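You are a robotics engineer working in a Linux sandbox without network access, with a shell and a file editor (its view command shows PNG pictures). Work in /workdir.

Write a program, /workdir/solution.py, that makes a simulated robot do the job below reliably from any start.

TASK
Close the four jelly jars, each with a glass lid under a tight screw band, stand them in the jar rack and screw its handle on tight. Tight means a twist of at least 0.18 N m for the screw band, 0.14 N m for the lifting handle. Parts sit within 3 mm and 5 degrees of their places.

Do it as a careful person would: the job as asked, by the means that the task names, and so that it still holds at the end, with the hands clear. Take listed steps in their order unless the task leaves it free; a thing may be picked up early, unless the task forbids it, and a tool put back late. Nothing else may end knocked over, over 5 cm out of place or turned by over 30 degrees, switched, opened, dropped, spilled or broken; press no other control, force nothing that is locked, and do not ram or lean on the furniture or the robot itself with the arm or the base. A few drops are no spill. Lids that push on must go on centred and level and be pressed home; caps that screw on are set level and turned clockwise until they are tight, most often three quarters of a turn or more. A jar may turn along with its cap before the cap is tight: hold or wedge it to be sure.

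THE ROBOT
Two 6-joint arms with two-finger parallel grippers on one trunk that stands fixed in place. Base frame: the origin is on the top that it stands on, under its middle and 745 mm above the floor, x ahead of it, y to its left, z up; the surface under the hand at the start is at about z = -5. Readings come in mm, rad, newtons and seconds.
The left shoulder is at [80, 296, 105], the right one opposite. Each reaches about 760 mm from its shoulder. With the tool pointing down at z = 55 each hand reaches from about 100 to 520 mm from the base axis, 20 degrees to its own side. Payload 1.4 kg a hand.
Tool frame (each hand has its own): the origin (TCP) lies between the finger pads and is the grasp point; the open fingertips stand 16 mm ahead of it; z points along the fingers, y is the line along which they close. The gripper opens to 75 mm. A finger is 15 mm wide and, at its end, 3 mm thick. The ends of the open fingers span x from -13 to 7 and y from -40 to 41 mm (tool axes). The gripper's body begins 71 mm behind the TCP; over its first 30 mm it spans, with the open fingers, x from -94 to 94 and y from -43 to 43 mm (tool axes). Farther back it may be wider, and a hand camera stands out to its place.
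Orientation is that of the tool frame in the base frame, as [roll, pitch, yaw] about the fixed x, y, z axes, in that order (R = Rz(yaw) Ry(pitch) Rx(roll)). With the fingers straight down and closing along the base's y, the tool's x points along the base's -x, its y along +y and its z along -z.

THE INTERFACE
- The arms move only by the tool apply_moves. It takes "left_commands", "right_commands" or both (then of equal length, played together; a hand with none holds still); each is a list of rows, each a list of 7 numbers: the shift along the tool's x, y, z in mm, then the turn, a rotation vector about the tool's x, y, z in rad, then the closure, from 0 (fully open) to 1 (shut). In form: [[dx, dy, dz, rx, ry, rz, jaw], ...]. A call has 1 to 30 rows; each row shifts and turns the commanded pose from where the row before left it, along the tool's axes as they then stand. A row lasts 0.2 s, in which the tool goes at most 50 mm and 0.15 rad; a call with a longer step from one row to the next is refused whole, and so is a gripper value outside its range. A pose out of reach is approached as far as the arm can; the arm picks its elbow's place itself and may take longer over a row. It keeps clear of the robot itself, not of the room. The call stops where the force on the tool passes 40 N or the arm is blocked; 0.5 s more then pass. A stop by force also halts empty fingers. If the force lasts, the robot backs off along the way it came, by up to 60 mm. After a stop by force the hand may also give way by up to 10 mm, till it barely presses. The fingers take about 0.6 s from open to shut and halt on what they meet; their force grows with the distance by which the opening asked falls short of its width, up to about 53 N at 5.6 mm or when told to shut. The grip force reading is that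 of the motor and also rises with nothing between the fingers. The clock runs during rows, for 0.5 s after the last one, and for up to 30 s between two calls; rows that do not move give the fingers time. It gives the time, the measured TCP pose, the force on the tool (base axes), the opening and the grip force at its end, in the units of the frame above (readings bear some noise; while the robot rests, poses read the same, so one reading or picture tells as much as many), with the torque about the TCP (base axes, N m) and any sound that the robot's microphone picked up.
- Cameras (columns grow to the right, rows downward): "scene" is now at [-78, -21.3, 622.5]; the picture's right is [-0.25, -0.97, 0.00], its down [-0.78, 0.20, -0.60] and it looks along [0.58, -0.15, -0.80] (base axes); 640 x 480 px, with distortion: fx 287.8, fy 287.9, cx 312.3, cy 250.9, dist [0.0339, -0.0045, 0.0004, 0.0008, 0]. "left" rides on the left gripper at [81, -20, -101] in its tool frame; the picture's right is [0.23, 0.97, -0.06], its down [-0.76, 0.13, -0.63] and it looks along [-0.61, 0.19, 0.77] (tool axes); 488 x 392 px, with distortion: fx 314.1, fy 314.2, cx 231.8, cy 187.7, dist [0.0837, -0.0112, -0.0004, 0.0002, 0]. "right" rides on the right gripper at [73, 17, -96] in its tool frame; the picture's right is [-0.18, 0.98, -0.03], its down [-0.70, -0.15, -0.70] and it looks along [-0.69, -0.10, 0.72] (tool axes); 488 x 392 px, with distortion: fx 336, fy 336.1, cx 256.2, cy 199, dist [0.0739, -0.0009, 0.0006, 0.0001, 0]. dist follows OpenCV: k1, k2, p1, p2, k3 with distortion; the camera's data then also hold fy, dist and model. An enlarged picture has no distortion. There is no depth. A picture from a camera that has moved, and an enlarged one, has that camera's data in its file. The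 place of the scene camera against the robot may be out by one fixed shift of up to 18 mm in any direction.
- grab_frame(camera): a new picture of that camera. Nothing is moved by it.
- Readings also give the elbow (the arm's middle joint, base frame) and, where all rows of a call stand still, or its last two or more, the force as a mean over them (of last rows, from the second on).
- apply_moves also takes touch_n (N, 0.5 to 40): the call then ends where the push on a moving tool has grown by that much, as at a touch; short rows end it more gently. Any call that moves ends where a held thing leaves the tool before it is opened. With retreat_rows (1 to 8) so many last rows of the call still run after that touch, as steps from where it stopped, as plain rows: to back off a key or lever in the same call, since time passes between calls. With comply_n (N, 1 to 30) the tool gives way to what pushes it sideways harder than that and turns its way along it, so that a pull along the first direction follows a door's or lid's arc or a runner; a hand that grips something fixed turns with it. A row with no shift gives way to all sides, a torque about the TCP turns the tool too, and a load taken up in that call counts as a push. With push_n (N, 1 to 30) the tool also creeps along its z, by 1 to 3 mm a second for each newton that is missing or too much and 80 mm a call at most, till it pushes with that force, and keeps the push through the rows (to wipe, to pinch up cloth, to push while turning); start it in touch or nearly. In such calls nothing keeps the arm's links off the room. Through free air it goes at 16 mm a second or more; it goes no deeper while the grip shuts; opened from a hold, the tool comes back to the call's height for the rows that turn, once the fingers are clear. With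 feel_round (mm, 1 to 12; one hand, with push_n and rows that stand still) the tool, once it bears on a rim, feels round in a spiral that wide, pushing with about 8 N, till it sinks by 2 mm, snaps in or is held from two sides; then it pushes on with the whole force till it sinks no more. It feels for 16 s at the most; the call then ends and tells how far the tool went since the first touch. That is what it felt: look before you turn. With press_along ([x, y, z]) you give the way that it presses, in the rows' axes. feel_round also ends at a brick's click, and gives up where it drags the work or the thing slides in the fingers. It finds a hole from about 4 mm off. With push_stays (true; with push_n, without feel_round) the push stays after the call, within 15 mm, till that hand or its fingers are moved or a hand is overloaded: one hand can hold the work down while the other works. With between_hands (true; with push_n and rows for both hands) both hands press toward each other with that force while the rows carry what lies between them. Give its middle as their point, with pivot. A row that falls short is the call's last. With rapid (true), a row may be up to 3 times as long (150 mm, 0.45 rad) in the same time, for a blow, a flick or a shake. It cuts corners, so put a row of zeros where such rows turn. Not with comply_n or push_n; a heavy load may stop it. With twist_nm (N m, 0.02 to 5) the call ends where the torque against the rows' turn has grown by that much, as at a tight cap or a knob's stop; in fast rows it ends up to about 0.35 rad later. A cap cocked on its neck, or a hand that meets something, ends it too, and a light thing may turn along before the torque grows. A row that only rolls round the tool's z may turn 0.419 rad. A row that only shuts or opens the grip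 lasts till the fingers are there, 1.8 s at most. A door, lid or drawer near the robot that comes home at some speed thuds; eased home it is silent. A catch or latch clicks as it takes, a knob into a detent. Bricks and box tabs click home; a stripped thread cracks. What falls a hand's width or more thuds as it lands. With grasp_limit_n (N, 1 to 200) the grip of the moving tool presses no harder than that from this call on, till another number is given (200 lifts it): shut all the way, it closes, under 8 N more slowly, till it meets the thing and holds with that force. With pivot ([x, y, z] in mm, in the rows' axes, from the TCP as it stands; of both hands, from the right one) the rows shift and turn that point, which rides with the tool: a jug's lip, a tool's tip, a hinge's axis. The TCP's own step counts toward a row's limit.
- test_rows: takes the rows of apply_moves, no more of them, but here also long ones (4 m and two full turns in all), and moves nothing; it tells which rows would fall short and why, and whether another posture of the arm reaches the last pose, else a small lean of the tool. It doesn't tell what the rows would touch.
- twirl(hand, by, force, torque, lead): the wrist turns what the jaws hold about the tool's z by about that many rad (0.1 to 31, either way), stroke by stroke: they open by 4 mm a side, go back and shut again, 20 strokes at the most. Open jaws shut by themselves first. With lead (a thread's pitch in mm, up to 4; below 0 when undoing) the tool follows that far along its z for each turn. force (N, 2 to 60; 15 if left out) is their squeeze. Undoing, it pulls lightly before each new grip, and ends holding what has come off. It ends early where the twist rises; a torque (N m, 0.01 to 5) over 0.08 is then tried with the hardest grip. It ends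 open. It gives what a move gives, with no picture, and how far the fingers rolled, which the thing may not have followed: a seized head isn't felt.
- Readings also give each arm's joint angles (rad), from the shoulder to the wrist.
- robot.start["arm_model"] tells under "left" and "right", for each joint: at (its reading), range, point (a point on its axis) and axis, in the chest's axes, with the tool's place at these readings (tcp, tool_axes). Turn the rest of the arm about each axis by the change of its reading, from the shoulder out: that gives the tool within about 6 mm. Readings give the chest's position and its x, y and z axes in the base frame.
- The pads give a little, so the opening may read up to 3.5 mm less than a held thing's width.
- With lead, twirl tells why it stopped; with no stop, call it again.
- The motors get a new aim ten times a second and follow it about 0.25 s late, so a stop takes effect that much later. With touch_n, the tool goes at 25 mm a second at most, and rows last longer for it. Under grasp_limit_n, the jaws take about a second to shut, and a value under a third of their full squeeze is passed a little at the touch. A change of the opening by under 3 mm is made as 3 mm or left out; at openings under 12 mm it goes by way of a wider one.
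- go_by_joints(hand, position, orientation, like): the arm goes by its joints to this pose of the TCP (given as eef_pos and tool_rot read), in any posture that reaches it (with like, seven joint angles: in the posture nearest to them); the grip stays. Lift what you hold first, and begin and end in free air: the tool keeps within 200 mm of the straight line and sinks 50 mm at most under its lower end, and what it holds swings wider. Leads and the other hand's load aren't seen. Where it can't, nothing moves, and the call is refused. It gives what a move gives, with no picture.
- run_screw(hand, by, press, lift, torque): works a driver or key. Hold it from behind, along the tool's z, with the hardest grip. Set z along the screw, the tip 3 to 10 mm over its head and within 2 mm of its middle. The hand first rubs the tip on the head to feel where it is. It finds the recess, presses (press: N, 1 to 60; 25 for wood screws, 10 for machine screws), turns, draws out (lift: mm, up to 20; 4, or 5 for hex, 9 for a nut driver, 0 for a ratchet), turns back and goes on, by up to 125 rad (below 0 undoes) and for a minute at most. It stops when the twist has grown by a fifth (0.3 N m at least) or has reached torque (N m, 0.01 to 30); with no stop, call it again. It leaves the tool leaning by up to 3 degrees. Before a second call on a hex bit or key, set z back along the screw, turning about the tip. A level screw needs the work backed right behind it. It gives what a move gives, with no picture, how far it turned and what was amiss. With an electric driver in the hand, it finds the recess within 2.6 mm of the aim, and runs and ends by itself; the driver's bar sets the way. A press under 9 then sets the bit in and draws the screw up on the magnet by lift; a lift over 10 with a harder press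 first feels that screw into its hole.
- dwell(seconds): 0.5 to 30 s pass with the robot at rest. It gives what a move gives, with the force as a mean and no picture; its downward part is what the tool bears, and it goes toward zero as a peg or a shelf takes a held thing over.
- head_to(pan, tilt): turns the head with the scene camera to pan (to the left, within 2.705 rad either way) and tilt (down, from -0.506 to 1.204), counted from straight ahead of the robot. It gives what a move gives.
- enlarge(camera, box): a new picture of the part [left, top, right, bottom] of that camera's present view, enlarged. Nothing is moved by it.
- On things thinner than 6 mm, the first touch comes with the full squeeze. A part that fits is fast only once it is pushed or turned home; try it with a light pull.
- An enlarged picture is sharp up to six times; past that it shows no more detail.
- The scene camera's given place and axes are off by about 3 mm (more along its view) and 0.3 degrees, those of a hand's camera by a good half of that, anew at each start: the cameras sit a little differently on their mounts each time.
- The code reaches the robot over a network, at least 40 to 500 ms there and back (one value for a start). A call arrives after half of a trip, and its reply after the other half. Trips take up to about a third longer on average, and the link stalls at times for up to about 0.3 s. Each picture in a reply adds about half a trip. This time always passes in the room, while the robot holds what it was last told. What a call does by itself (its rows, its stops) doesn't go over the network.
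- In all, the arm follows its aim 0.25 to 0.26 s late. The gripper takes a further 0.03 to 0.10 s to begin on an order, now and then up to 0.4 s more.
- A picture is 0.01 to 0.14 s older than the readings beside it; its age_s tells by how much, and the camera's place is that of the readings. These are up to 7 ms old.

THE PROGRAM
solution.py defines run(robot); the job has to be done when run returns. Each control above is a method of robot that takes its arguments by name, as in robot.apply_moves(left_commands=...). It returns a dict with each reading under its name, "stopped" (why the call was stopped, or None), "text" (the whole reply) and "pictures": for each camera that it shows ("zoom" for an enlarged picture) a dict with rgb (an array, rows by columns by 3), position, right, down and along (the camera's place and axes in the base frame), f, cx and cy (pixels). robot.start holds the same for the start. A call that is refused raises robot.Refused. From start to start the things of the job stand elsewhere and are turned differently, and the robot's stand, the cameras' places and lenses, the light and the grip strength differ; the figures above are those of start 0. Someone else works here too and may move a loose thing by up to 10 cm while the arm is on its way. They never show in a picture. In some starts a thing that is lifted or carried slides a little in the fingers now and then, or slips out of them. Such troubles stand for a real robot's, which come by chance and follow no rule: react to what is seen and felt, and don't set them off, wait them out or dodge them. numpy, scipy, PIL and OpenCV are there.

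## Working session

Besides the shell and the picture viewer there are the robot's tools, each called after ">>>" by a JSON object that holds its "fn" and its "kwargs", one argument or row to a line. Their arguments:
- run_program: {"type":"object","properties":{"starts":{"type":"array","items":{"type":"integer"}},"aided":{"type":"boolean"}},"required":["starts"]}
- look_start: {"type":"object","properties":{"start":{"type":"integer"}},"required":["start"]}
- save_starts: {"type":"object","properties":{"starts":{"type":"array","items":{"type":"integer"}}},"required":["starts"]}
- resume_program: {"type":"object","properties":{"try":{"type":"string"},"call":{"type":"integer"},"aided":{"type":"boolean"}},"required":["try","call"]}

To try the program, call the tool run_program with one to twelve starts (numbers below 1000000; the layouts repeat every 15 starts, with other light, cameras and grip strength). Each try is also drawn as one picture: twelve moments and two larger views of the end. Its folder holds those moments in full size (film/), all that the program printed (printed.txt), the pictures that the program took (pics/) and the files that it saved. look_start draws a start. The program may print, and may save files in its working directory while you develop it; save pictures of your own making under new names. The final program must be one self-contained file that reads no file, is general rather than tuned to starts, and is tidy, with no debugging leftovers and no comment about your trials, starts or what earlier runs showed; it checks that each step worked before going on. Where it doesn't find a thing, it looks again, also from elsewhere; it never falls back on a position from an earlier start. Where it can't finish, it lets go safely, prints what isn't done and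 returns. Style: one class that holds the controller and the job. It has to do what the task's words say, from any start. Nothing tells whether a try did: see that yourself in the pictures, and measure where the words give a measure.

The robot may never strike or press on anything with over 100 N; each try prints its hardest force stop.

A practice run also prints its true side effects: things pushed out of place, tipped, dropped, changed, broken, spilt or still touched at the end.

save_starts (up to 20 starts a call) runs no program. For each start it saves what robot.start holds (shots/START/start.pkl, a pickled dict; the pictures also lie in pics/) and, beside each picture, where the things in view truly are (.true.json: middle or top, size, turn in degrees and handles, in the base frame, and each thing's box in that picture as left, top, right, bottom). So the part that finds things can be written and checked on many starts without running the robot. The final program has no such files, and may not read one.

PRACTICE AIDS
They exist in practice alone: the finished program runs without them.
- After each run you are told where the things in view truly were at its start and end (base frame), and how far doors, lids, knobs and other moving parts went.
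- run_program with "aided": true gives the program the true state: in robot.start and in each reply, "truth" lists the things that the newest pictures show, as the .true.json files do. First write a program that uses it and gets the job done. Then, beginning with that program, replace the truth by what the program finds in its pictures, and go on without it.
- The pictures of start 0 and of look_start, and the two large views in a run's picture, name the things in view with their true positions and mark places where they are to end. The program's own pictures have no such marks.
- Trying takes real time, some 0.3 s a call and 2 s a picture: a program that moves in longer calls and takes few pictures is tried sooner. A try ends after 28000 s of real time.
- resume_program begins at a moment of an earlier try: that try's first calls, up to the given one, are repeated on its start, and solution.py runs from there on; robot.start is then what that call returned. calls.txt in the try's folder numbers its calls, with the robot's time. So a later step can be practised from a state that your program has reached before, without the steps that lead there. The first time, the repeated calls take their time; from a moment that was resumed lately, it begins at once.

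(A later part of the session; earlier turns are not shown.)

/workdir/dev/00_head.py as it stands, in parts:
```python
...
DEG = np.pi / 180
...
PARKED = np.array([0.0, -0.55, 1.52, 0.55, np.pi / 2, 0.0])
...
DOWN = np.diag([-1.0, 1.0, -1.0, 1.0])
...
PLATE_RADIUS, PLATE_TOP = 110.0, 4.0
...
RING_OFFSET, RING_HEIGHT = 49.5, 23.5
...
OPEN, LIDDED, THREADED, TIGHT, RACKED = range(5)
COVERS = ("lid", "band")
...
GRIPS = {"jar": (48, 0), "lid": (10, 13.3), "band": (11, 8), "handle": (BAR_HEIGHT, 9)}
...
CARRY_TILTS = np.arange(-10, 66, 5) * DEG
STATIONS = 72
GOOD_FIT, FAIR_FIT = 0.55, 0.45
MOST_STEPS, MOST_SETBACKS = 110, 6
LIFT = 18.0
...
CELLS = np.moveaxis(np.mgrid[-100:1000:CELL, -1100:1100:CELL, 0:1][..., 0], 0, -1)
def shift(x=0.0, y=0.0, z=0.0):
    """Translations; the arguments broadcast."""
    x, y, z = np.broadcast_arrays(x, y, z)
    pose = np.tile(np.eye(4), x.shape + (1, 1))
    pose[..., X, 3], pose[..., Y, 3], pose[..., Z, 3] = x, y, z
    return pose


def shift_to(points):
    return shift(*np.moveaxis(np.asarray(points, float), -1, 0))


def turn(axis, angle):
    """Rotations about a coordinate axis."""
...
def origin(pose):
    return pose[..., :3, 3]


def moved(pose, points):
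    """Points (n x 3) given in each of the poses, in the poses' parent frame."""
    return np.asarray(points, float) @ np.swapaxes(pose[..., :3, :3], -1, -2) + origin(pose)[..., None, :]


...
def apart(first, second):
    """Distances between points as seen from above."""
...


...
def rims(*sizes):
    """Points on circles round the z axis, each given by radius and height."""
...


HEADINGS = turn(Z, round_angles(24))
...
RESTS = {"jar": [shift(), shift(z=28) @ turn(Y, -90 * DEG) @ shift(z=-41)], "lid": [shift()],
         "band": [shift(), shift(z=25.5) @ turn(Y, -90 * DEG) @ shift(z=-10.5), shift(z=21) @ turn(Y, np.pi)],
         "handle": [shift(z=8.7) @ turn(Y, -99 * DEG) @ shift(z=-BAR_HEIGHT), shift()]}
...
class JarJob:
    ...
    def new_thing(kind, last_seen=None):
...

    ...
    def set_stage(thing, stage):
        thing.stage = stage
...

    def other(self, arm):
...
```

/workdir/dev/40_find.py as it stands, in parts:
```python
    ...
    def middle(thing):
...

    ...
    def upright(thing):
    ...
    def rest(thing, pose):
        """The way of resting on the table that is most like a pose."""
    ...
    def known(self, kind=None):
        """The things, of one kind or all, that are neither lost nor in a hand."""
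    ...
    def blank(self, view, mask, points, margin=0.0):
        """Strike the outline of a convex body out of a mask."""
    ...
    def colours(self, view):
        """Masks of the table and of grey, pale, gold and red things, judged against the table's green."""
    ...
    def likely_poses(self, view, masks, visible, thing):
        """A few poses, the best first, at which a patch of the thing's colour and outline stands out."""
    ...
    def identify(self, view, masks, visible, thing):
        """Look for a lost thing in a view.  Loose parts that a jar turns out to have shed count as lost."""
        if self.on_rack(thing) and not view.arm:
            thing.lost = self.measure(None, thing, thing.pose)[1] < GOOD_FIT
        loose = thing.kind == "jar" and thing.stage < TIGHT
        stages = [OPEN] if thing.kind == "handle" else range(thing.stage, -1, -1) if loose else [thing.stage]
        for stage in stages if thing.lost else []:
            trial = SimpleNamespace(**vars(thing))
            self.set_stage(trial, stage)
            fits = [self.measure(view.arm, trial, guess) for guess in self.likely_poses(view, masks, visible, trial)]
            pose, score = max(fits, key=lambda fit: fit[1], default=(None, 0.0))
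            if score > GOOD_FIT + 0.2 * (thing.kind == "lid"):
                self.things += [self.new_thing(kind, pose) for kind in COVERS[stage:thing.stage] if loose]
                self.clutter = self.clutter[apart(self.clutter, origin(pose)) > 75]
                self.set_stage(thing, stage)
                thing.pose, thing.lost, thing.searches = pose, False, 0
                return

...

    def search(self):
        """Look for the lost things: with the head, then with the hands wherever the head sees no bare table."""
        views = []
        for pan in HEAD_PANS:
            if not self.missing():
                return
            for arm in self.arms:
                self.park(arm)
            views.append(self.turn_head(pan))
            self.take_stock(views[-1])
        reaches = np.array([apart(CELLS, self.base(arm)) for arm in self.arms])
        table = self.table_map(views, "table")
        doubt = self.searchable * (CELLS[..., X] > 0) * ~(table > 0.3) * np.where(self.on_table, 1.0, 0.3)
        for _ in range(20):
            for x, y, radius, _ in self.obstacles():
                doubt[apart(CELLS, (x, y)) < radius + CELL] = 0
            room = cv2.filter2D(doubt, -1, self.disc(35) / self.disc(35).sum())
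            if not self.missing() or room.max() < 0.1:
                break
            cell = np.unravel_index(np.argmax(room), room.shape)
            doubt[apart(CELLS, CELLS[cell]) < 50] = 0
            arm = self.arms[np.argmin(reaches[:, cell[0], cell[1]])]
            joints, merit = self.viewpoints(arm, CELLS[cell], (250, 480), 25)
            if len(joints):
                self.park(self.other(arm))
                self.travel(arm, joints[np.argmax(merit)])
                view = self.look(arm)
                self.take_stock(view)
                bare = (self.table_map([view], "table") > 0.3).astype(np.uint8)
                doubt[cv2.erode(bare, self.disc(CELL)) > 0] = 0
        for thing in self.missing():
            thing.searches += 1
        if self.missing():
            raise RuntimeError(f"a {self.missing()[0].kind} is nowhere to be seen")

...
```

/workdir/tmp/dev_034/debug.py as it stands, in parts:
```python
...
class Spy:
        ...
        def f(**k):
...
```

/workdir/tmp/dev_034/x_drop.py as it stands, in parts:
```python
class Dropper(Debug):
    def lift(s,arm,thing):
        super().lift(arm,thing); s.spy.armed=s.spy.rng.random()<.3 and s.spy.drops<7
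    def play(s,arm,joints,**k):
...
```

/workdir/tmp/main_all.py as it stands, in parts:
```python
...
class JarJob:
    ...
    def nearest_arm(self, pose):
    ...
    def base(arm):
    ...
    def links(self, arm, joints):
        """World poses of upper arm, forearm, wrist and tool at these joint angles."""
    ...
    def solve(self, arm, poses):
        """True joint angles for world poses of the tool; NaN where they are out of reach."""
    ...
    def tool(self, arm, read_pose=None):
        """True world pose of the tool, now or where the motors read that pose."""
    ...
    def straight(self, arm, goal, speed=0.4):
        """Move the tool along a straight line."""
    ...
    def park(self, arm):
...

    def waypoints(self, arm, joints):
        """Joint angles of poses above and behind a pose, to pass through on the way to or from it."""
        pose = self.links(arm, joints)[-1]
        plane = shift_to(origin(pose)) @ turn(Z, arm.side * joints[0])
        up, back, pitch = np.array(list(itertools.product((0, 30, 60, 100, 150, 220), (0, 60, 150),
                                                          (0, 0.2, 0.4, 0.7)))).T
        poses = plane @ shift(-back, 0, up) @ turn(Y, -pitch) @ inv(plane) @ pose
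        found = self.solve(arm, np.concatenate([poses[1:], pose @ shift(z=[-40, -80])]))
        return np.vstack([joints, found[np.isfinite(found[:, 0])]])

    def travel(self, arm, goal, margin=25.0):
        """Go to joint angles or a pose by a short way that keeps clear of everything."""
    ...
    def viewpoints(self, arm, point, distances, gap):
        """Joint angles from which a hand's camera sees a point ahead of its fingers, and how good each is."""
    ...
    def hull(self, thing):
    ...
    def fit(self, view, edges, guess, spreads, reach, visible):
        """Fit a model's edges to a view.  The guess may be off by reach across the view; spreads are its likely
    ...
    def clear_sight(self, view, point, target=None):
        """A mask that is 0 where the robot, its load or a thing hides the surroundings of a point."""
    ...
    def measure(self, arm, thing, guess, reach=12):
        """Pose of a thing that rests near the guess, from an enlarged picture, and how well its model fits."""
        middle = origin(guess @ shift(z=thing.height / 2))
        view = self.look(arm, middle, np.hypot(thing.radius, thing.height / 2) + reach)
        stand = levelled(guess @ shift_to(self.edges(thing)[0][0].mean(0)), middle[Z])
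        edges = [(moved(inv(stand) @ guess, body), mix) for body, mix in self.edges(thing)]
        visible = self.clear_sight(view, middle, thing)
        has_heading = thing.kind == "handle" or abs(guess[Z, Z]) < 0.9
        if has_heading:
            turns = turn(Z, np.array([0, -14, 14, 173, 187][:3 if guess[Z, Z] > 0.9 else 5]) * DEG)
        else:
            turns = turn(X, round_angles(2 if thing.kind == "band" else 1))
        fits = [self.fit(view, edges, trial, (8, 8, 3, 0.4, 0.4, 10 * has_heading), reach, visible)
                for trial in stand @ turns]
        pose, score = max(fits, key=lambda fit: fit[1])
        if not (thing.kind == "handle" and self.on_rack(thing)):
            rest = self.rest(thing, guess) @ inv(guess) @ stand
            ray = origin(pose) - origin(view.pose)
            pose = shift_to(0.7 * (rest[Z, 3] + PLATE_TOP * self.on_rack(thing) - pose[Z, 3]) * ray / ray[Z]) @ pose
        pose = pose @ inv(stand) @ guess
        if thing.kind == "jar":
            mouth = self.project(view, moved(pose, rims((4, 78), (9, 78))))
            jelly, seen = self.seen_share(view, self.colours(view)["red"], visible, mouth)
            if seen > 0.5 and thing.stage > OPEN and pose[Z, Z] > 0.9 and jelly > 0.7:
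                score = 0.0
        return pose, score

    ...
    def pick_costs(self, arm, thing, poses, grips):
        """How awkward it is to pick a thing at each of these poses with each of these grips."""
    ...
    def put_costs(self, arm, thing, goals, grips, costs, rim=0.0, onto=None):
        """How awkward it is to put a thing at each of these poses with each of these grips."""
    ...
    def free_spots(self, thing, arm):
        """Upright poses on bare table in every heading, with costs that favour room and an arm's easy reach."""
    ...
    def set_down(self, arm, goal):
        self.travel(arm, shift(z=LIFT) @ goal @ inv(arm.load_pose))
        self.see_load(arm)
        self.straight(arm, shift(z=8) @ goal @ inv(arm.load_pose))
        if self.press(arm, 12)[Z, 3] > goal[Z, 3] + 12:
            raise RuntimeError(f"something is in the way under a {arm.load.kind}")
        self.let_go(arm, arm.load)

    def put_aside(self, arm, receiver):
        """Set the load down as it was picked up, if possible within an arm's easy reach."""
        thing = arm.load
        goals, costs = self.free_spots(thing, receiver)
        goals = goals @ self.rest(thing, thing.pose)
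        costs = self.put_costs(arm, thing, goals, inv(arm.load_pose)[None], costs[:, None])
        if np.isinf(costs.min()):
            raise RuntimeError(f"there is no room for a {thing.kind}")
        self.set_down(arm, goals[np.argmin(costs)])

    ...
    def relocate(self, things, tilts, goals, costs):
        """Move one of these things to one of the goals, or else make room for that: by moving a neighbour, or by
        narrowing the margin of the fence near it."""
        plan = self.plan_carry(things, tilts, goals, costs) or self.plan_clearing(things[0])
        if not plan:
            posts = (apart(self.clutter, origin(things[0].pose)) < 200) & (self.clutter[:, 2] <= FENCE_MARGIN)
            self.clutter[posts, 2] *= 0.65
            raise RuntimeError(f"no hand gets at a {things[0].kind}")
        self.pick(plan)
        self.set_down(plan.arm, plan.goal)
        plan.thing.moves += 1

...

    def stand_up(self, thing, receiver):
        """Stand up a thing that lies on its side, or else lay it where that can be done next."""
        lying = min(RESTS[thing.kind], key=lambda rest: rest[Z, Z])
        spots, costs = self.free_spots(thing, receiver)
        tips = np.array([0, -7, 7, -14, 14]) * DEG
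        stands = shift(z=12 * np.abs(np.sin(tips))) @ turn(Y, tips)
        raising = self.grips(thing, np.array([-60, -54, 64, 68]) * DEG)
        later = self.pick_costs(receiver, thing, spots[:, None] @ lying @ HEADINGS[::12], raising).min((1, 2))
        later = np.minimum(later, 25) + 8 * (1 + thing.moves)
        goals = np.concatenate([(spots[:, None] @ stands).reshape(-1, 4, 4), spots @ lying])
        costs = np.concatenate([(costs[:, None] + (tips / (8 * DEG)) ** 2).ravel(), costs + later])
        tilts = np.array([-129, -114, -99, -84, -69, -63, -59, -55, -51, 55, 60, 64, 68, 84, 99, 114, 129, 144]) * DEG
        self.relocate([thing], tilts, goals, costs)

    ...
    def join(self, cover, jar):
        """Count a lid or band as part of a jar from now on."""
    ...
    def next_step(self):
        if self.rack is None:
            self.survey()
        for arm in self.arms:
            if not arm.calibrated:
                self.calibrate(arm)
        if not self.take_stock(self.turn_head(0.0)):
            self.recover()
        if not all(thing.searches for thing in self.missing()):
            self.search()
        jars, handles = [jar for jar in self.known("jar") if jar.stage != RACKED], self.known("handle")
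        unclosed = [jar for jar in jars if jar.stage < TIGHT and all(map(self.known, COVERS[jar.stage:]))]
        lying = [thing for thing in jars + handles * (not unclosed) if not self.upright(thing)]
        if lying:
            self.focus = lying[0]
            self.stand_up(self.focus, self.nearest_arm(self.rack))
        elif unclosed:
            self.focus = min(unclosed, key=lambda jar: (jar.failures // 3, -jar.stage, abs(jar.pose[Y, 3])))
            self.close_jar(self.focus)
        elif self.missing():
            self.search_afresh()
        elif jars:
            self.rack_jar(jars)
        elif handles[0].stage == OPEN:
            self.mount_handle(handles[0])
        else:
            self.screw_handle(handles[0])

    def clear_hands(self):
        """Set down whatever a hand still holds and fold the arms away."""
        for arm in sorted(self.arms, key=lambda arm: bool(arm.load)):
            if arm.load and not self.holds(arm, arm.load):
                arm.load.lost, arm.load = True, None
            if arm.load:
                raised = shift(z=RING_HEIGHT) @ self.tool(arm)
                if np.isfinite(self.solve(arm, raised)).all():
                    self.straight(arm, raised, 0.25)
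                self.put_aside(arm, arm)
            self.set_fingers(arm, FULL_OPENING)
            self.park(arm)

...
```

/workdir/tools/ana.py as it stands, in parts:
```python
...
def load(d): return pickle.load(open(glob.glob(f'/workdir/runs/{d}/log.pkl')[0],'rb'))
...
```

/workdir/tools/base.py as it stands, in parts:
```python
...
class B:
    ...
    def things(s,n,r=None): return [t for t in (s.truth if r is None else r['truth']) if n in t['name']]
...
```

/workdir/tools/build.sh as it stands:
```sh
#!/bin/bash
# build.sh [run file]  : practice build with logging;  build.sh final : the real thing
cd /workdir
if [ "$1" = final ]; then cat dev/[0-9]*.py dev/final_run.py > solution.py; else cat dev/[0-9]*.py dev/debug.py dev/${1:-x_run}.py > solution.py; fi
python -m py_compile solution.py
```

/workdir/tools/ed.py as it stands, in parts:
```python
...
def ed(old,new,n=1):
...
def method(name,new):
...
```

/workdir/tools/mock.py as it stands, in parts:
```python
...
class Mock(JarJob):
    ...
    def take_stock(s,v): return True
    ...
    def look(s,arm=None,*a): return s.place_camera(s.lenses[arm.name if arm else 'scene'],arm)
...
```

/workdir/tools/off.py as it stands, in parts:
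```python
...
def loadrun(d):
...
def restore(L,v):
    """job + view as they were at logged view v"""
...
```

```bash
cd /workdir/tools; cat > ../tmp/ti.py <<'E'
import sys; sys.path.insert(0,'/workdir/tools')
from fits import *
L=loadrun('034_start79'); v=[v for v in L['views'] if v['n']==452][0]; j,w=restore(L,v); j.look=lambda *a:w
th=j.new_thing('jar',shift()); v0=[v for v in L['views'] if v['n']==451][0]; j0,w0=restore(L,v0)
vis=j.clear_sight(w0,origin(w0.pose)*(1,1,0)); j.blank(w0,vis,moved(j.rack,rims((PLATE_RADIUS,0),(PLATE_RADIUS,12))),3)
for x in j.known(): j.blank(w0,vis,moved(x.pose,j.hull(x)),3)
G=j.likely_poses(w0,j.colours(w0),vis,th); fit=j.fit
for tilt in (.4,3):
  j.fit=lambda view,e,g,sp,r,vi: fit(view,e,g,(*sp[:3],tilt,tilt,sp[5]),r,vi)
  for g in G:
    o=[]
    for i in range(3):
        g,sc=j.measure(None,th,g); o.append(f"{origin(g@shift(z=41))} t{np.arccos(g[2,2])/DEG:.0f} {sc:.2f}")
    print(tilt,o)
E
python ../tmp/ti.py
```

```text
0.4 ['[412.12 -82.34  27.42] t90 0.57', '[412.   -82.08  27.74] t90 0.61', '[412.12 -82.35  27.43] t90 0.58']
0.4 ['[402.56 -74.01  41.58] t0 0.49', '[402.69 -74.11  41.46] t0 0.49', '[402.68 -74.13  41.41] t0 0.50']
0.4 ['[416.44 -76.85  27.37] t90 0.54', '[415.49 -80.17  27.64] t90 0.62', '[411.68 -80.42  28.98] t90 0.71']
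0.4 ['[405.85 -67.73  27.69] t90 0.35', '[392.81 -68.96  27.67] t90 0.39', '[390.91 -70.65  27.82] t90 0.39']
3 ['[411.73 -81.85  28.68] t90 0.58', '[411.73 -81.79  28.64] t90 0.57', '[411.91 -81.83  28.74] t90 0.57']
3 ['[402.41 -74.5   42.34] t4 0.50', '[404.74 -79.09  39.05] t9 0.64', '[404.65 -78.77  39.22] t10 0.61']
3 ['[416.8  -76.84  27.33] t90 0.54', '[415.5  -80.19  27.69] t90 0.65', '[415.15 -80.25  27.81] t90 0.69']
3 ['[402.61 -75.76  27.48] t91 0.35', '[415.5  -78.32  28.21] t91 0.58', '[417.69 -82.52  26.77] t91 0.65']
```

```bash
cd /workdir/runs; grep -H -i "left the\|leaves\|slipped\|thud" 0[12]*/log.txt 03[0-3]*/log.txt | cut -c1-230 | head -30; ls -d 02[2-9]* 03[0-3]* | wc -l
```

```text
024_start45/log.txt:[566 1097] !! ['stopped in row 4 (left hand): the held thing left the tool; the commanded pose is now the measured one']
024_start45/log.txt:[566 1097] SETBACK the left arm was held up: stopped in row 4 (left hand): the held thing left the tool; the commanded pose is now the measured one ['next_step', 'next_step', 'stand_up', 'relocate', 'pick', 'li
033_start71/log.txt:[133 229] SETBACK a band has slipped in the right hand ['next_step', 'next_step', 'close_jar', 'put_band', 'seat', 'aim', 'check_load']
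033_start71/log.txt:[167 288] SETBACK a band has slipped in the right hand ['next_step', 'next_step', 'close_jar', 'put_band', 'seat', 'aim', 'check_load']
033_start71/log.txt:[600 1170] !! ['stopped in row 6 (right hand): the held thing left the tool; the commanded pose is now the measured one']
033_start71/log.txt:[600 1170] SETBACK the right arm was held up: stopped in row 6 (right hand): the held thing left the tool; the commanded pose is now the measured one ['next_step', 'next_step', 'rack_jar', 'seat', 'aim', 'sight
033_start76/log.txt:[126 213] SETBACK a jar has slipped in the right hand ['next_step', 'next_step', 'close_jar', 'put_band', 'tighten_band', 'check_load']
40
```

```bash
cd /workdir/tools; python - <<'E'
from ed import *
method('waypoints','''
    def withdrawn(self, arm, joints, ups, backs, pitches):
        """Joint angles, where there are any, of a pose that is raised, drawn back and pitched outward."""
        pose = self.links(arm, joints)[-1]
        plane = shift_to(origin(pose)) @ turn(Z, arm.side * joints[0])
        up, back, pitch = np.array(list(itertools.product(ups, backs, pitches))).T
        found = self.solve(arm, plane @ shift(-back, 0, up) @ turn(Y, -pitch) @ inv(plane) @ pose)
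        return found[np.isfinite(found[:, 0])]

    def waypoints(self, arm, joints):
        """Joint angles to pass through on the way to or from the given ones, which come first."""
        raised = self.withdrawn(arm, joints, (0, 30, 60, 100, 150, 220), (0, 60, 150), (0, 0.2, 0.4, 0.7))
        backed = self.solve(arm, self.links(arm, joints)[-1] @ shift(z=[-40, -80]))
        may_spill = arm.load and arm.load.kind == "jar" and arm.load.stage < THREADED
        folded = [] if may_spill else [np.append(joints[0], PARKED[1:])]
        return np.vstack([joints, raised, backed[np.isfinite(backed[:, 0])], *folded])
''')
method('lift','''
    def rise(self, arm, height):
        """Raise the tool, pitched outward only as far as the wrist's range makes necessary."""
        for joints in self.withdrawn(arm, self.joints(arm), [height], [0], np.linspace(0, 0.21, 8))[:1]:
            self.straight(arm, self.links(arm, joints)[-1], 0.25)

    def lift(self, arm, thing):
        """Raise a thing that the fingers have shut on."""
        held = inv(self.tool(arm)) @ thing.pose
        arm.load, arm.load_pose = thing, shift(y=-(held @ shift(z=norm(origin(held))))[Y, 3]) @ held
        self.rise(arm, LIFT)
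''')
ed('''                raised = shift(z=RING_HEIGHT) @ self.tool(arm)
                if np.isfinite(self.solve(arm, raised)).all():
                    self.straight(arm, raised, 0.25)
''','''                self.rise(arm, RING_HEIGHT)
''')
method('grips','''
    def grips(self, thing, tilts=0.0):
        """Poses of the tool in a thing's frame, tilted about the line of the pads."""
        by_band = thing.kind == "jar" and thing.stage >= THREADED and self.upright(thing)
        height, ahead = (thing.height - 11, 2) if by_band else GRIPS[thing.kind]
        fingertip_dip = np.copysign(5 * np.sin(tilts), np.cos(tilts)) * (thing.kind in COVERS)
        return shift(z=height + fingertip_dip) @ turn(Y, -tilts) @ DOWN @ shift(z=-ahead)
''')
method('stand_up','''
    def stand_up(self, thing, receiver):
        """Stand up a thing that doesn't stand, or else lay it on its side where that can be done next."""
        spots, costs = self.free_spots(thing, receiver)
        tips = np.array([0, -7, 7, -14, 14]) * DEG
        standing = spots[:, None] @ shift(z=12 * np.abs(np.sin(tips))) @ turn(Y, tips)
        lying = spots[:, None] @ self.rest(thing, turn(Y, np.pi / 2)) @ HEADINGS[::12]
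        raising = self.grips(thing, np.array([-60, -54, -45, 45, 64, 68]) * DEG)
        later = np.minimum(self.pick_costs(receiver, thing, lying, raising).min((1, 2)), 25) + 8 * (1 + thing.moves)
        costs = np.column_stack([costs[:, None] + (tips / (8 * DEG)) ** 2, costs + later, costs + later])
        self.relocate([thing], TURNING_TILTS, np.hstack([standing, lying]).reshape(-1, 4, 4), costs.ravel())
''')
ed('''STATIONS = 72
''','''TURNING_TILTS = np.array([-135, -129, -114, -99, -84, -69, -63, -59, -55, -51, -45, 15,
                          45, 55, 60, 64, 68, 84, 99, 114, 129, 135, 144]) * DEG
STATIONS = 72
''')
ed('''        goals = goals @ self.rest(thing, thing.pose)
        costs = self.put_costs(arm, thing, goals, inv(arm.load_pose)[None], costs[:, None])
''','''        goals = (goals[:, None] @ self.rest(thing, thing.pose) @ HEADINGS[::12]).reshape(-1, 4, 4)
        costs = self.put_costs(arm, thing, goals, inv(arm.load_pose)[None], np.repeat(costs, 2)[:, None])
''')
ed('''> goal[Z, 3] + 12:''','''> goal[Z, 3] + 12 + 5 * arm.load.failures:''')
ed('''        lying = [thing for thing in jars + handles * (not unclosed) if not self.upright(thing)]
''','''        lying = [jar for jar in jars if jar.pose[Z, Z] < np.cos(7 * DEG)]
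        lying += [thing for thing in self.known("band") + handles * (not unclosed) if not self.upright(thing)]
''')
ed('''        fits = [self.fit(view, edges, trial, (8, 8, 3, 0.4, 0.4, 10 * has_heading), reach, visible)
''','''        lean = 3 if thing.kind == "jar" and thing.lost and thing.pose is not None else 0.4
        fits = [self.fit(view, edges, trial, (8, 8, 3, lean, lean, 10 * has_heading), reach, visible)
''')
ed('''            if score > GOOD_FIT + 0.2 * (thing.kind == "lid"):
''','''            if thing.pose is not None and FAIR_FIT < score < 0.75:
                pose, score = max((pose, score), self.measure(view.arm, trial, pose), key=lambda fit: fit[1])
            if score > GOOD_FIT + 0.2 * (thing.kind == "lid"):
''')
ed('''            arm = self.arms[np.argmin(reaches[:, cell[0], cell[1]])]
            joints, merit = self.viewpoints(arm, CELLS[cell], (250, 480), 25)
            if len(joints):
                self.park(self.other(arm))
                self.travel(arm, joints[np.argmax(merit)])
                view = self.look(arm)
                self.take_stock(view)
''','''            if view := self.look_over(CELLS[cell]):
''')
ed('''        reaches = np.array([apart(CELLS, self.base(arm)) for arm in self.arms])
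''','')
ed('''    def search(self):
''','''    def look_over(self, point):
        """Take stock round a point with the nearer hand's camera; returns the view, or None if there is none."""
        arm = self.nearest_arm(shift_to(point))
        joints, merit = self.viewpoints(arm, point, (250, 480), 25)
        if not len(joints):
            return None
        self.park(self.other(arm))
        self.travel(arm, joints[np.argmax(merit)])
        view = self.look(arm)
        self.take_stock(view)
        return view

    def search(self):
''')
ed('''            self.clutter[posts, 2] *= 0.65
''','''            self.clutter[posts, 2] *= 0.65
            things[0].lost = True
            self.look_over(self.middle(things[0]))
''')
ed('''or else make room for that: by moving a neighbour, or by
        narrowing the margin of the fence near it."""''','''or else make room for that by moving a neighbour.
        Failing both, narrow the margin of the fence near it and take a closer look."""''')
E
cat mock.py; cat mockall.sh
```

```text
"""kinematic dry run of the whole job over the saved layouts (no physics, no pictures)"""
from fence import *
LAY=pickle.load(open('/workdir/tmp/layouts.pkl','rb'))
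RUN={0:30,1:31,2:32,3:33,4:34,5:35,6:51,14:44,7:37,8:38,9:39,10:40,11:41,12:42,13:43}
class Mock(JarJob):
    def __init__(s,k):
        st=pickle.load(open(f'/workdir/shots/{k}/start.pkl','rb')); super().__init__(SimpleNamespace(start=st,Refused=KeyError)); s.rows=0; s.calls=0; s.log=[]; s.hi=[]
        o=setup(f'01[456]_start{RUN[k]}')[1]; [setattr(s,a,getattr(o,a)) for a in ('rack','clutter','on_table','searchable')]
        s.things=[]
        for x in LAY[k]:
            if kindof(x) in COUNTS:
                t=s.new_thing(kindof(x)); P=turn(Z,(x['yaw']+90)*DEG)@RESTS[t.kind][0]; t.pose=shift(*(x['centre']-origin(P@shift(z=t.height/2)))[:2])@P; t.lost=False; s.things.append(t)
        r=np.random.default_rng(k+100*int(os.environ.get('SEED',0))); s.random=r
        for t in s.known(): s.clutter=s.clutter[apart(s.clutter,s.middle(t))>75]
        for a in s.arms: a.calibrated=True; a.offsets=r.normal(0,1,6)*np.array([.4,.4,.4,2.5,1.5,3])*DEG; a.command=s.links(a,PARKED-a.offsets)[-1]
    def read_pose(s,name): return [a for a in s.arms if a.name==name][0].command if hasattr(s,'arms') else super().read_pose(name)
    def send(s,arm,steps,**k):
        steps=np.array(steps); assert norm(steps[:,:3],axis=1).max()<=50 and norm(steps[:,3:],axis=1).max()<=.15,'long row'
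        s.rows+=len(steps); s.calls+=1
        return False
    def set_fingers(s,arm,opening,force=200): arm.opening=opening; arm.width=opening or 55; s.calls+=1; s.rows+=5
    def grasp(s,arm,thing,*a,**k): arm.opening=0; arm.width=WIDTHS[thing.kind][0] if thing.kind!='handle' or not s.upright(thing) else 16
    def measure(s,arm,thing,guess,reach=12): return guess,1
    def tighten(s,*a): return s.random.random()<.6 or super().tighten(*a)
    def see_load(s,*a): return True
    def see_rack(s,v,g,close=0): return g
    def take_stock(s,v): return True
    def turn_head(s,p): pass
    def look(s,arm=None,*a): return s.place_camera(s.lenses[arm.name if arm else 'scene'],arm)
    def fit(s,view,edges,guess,*a): return guess,1
    def seat(s,arm,goal,jar=None): s.goal=goal; super().seat(arm,goal,jar)
    def set_down(s,arm,goal): s.goal=goal; super().set_down(arm,goal)
    def press(s,arm,*a,**k): s.straight(arm,s.goal@inv(arm.load_pose)); return s.goal
    def follow(s,arm,legs,speed):
        if arm.load and arm.load.kind=='jar': P=s.links(arm,np.concatenate(legs))[-1]@arm.load_pose; s.hi.append((P[:,Z,3].max(),np.arccos(min(P[:,Z,Z].min(),1))/DEG*(arm.load.stage<THREADED)))
        super().follow(arm,legs,speed)
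    def plan_carry(s,*a,**k):
        p=super().plan_carry(*a,**k)
        if p: s.log.append(f"{p.arm.name[0].upper()}{p.thing.kind[0]}{'' if 'rim' in k else '>'}{np.arccos(-p.grip[Z,Z])/DEG:.0f}:{p.cost:.0f}")
        return p
    def plan_meeting(s,arm):
        m,h=super().plan_meeting(arm); s.log.append(f'M{origin(m).astype(int)}{np.arccos(m[Z,Z])/DEG:.0f}'); return m,h
    def plan_stroke(s,h):
        a,g,w=super().plan_stroke(h); s.log.append(f'{a.name[0]}S{w/DEG:.0f}/{np.arccos(-g[Z,Z])/DEG:.0f}'); return a,g,w
if __name__=='__main__':
  import traceback
  for k in eval(sys.argv[1]):
    j=Mock(k); t=time.time()
    try:
        for i in range(55):
            if not j.undone(): break
            j.next_step()
    except RuntimeError as e: j.log.append(f"ERR {e} {[f.name for f in traceback.extract_tb(e.__traceback__)][1:]}")
    print(k,*j.log,f'| sim {j.rows*.2+j.calls*.9:.0f}s cpu {time.time()-t:.0f}s jar z/tilt',np.max(j.hi+[(0,0)],0).round(),flush=True)
cd /workdir/tools; export OMP_NUM_THREADS=1 OPENBLAS_NUM_THREADS=1; (python mock.py 'range(0,7)' > ../tmp/o1 2>&1 &  python mock.py "range(7,${1:-14})" > ../tmp/o2 2>&1; wait); tail -qn 20 ../tmp/o1 ../tmp/o2
```

```bash
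cd /workdir/tools; cat > mockfall.py <<'E'
from mock import *
import traceback
Mock.look_over=lambda s,p:[setattr(t,'lost',False) for t in s.things]
for k in eval(sys.argv[1]):
  out=[]
  for kind,stage,r in (('jar',0,1),('jar',3,1),('band',0,1),('band',0,2)):
    j=Mock(k); t=j.known(kind)[0]; j.set_stage(t,stage); sp,c=j.free_spots(t,j.arms[k%2]); P=sp[j.random.integers(len(sp))]@turn(Z,j.random.uniform(0,1))
    t.pose=P@RESTS[kind][r]; t0=time.time()
    for i in range(6):
        if j.upright(t): break
        try: j.next_step()
        except RuntimeError as e: j.log.append(f"ERR {e} {[f.name for f in traceback.extract_tb(e.__traceback__)][3:]}"); break
    out.append(f"{kind}{stage}/{r}{origin(P)[:2]} {' '.join(j.log)} {time.time()-t0:.0f}s")
  print(k,' | '.join(out),flush=True)
E
export OMP_NUM_THREADS=1 OPENBLAS_NUM_THREADS=1; (python mockfall.py 'range(0,5)' > ../tmp/o1 2>&1 & python mockfall.py 'range(5,10)' > ../tmp/o2 2>&1; wait); cat ../tmp/o1 ../tmp/o2
```

```text
0 jar0/1[200. 580.] Lj>45:6 6s | jar3/1[200. 580.] Lj>45:6 6s | band0/1[230. 490.] Lb>60:10 5s | band0/2[230. 490.] Lb>144:26 Rb>51:5 7s
1 jar0/1[ 380. -470.] Rj>45:2 2s | jar3/1[ 380. -470.] Rj>45:2 2s | band0/1[ 350. -290.] Rb>45:5 2s | band0/2[ 350. -290.] Rb>135:22 Rb>60:9 3s
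2 jar0/1[230. 430.] Lj>129:16 ERR there is no free way for the left arm ['relocate', 'set_down', 'set_down', 'travel'] 6s | jar3/1[230. 430.] Lj>114:23 Lj>68:5 3s | band0/1[230. 130.] Rb>99:10 Lb>45:3 3s | band0/2[230. 130.] Lb>135:13 Lb>60:7 3s
3 jar0/1[ 200. -590.] Rj>55:2 1s | jar3/1[ 200. -590.] Rj>55:2 1s | band0/1[ 230. -620.] Rb>45:2 2s | band0/2[ 230. -620.] Rb>135:17 Rb>84:16 Rb>64:17 6s
4 jar0/1[410. 220.] Lj>45:5 2s | jar3/1[410. 220.] Lj>45:5 2s | band0/1[410. 250.] Lb>45:11 2s | band0/2[410. 250.] Lb>135:30 Rb>60:15 4s
5 jar0/1[ 170. -590.] Rj>84:9 Rj>68:4 3s | jar3/1[ 170. -590.] Rj>84:9 Rj>68:4 3s | band0/1[ 170. -530.] Rb>84:9 Rb>64:16 3s | band0/2[ 170. -530.] Rb>135:16 Rb>60:6 3s
6 jar0/1[140. 550.] Lj>84:14 Lj>55:9 3s | jar3/1[140. 550.] Lj>84:14 Lj>51:9 3s | band0/1[140. 610.] Lb>55:13 5s | band0/2[140. 610.] Lj>0:5 Lj>10:12 Lj>30:13 ERR no hand gets at a band ['relocate'] 12s
7 jar0/1[ 260. -230.] Rj>51:7 1s | jar3/1[ 260. -230.] Rj>51:7 1s | band0/1[ 260. -290.] Rb>84:11 Lb>45:3 3s | band0/2[ 260. -290.] Rl>30:6 ERR no hand gets at a band ['relocate'] 3s
8 jar0/1[ 50. 100.] Lj>114:13 Lj>64:4 3s | jar3/1[ 50. 100.] Lj>114:13 Lj>64:4 3s | band0/1[-70. 160.] Rb>45:11 2s | band0/2[-70. 160.] Rb>135:32 Lb>60:9 10s
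9 jar0/1[ 200. -530.] Rj>51:5 1s | jar3/1[ 200. -530.] Rj>51:5 1s | band0/1[230. -50.] Rb>99:15 Rb>45:5 4s | band0/2[230. -50.] Rj>0:6 Lj>0:1 ERR no hand gets at a band ['relocate'] 6s
```

```bash
cd /workdir/tools; python - <<'E'
from ed import *
ed('''arm.load.kind == "jar" and arm.load.stage < THREADED
''','''arm.load.kind == "jar" and arm.load.stage < THREADED and self.upright(arm.load)
''')
E
bash mockall.sh 15 | awk '{ e=index($0,"ERR"); print $1, (e? substr($0,e): substr($0,index($0,"|"))) }'; cd ..; sed -i 's/s.spy.armed=s.spy.rng.random()<.3 and s.spy.drops<7/s.spy.armed=s.spy.rng.random()<.13 and s.spy.drops<2 and thing.kind!="lid"/' dev/x_drop.py; tools/build.sh x_drop; python -c "import solution"
```

```text
0 | sim 658s cpu 20s jar z/tilt [169.   0.]
1 | sim 658s cpu 34s jar z/tilt [158.   2.]
2 | sim 705s cpu 35s jar z/tilt [202.   0.]
3 | sim 756s cpu 40s jar z/tilt [168.   0.]
4 | sim 737s cpu 26s jar z/tilt [198.   0.]
5 | sim 801s cpu 43s jar z/tilt [168.   0.]
6 | sim 666s cpu 55s jar z/tilt [175.   0.]
7 | sim 728s cpu 23s jar z/tilt [121.   0.]
8 | sim 656s cpu 34s jar z/tilt [175.  11.]
9 | sim 721s cpu 48s jar z/tilt [169.  11.]
10 | sim 689s cpu 34s jar z/tilt [168.   0.]
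11 | sim 678s cpu 36s jar z/tilt [188.   0.]
12 | sim 730s cpu 25s jar z/tilt [171.   1.]
13 | sim 828s cpu 49s jar z/tilt [200.  11.]
14 ERR there is no room for a jar ['next_step', 'close_jar', 'put_band', 'tighten_band', 'put_aside'] | sim 548s cpu 26s jar z/tilt [169.  11.]
```

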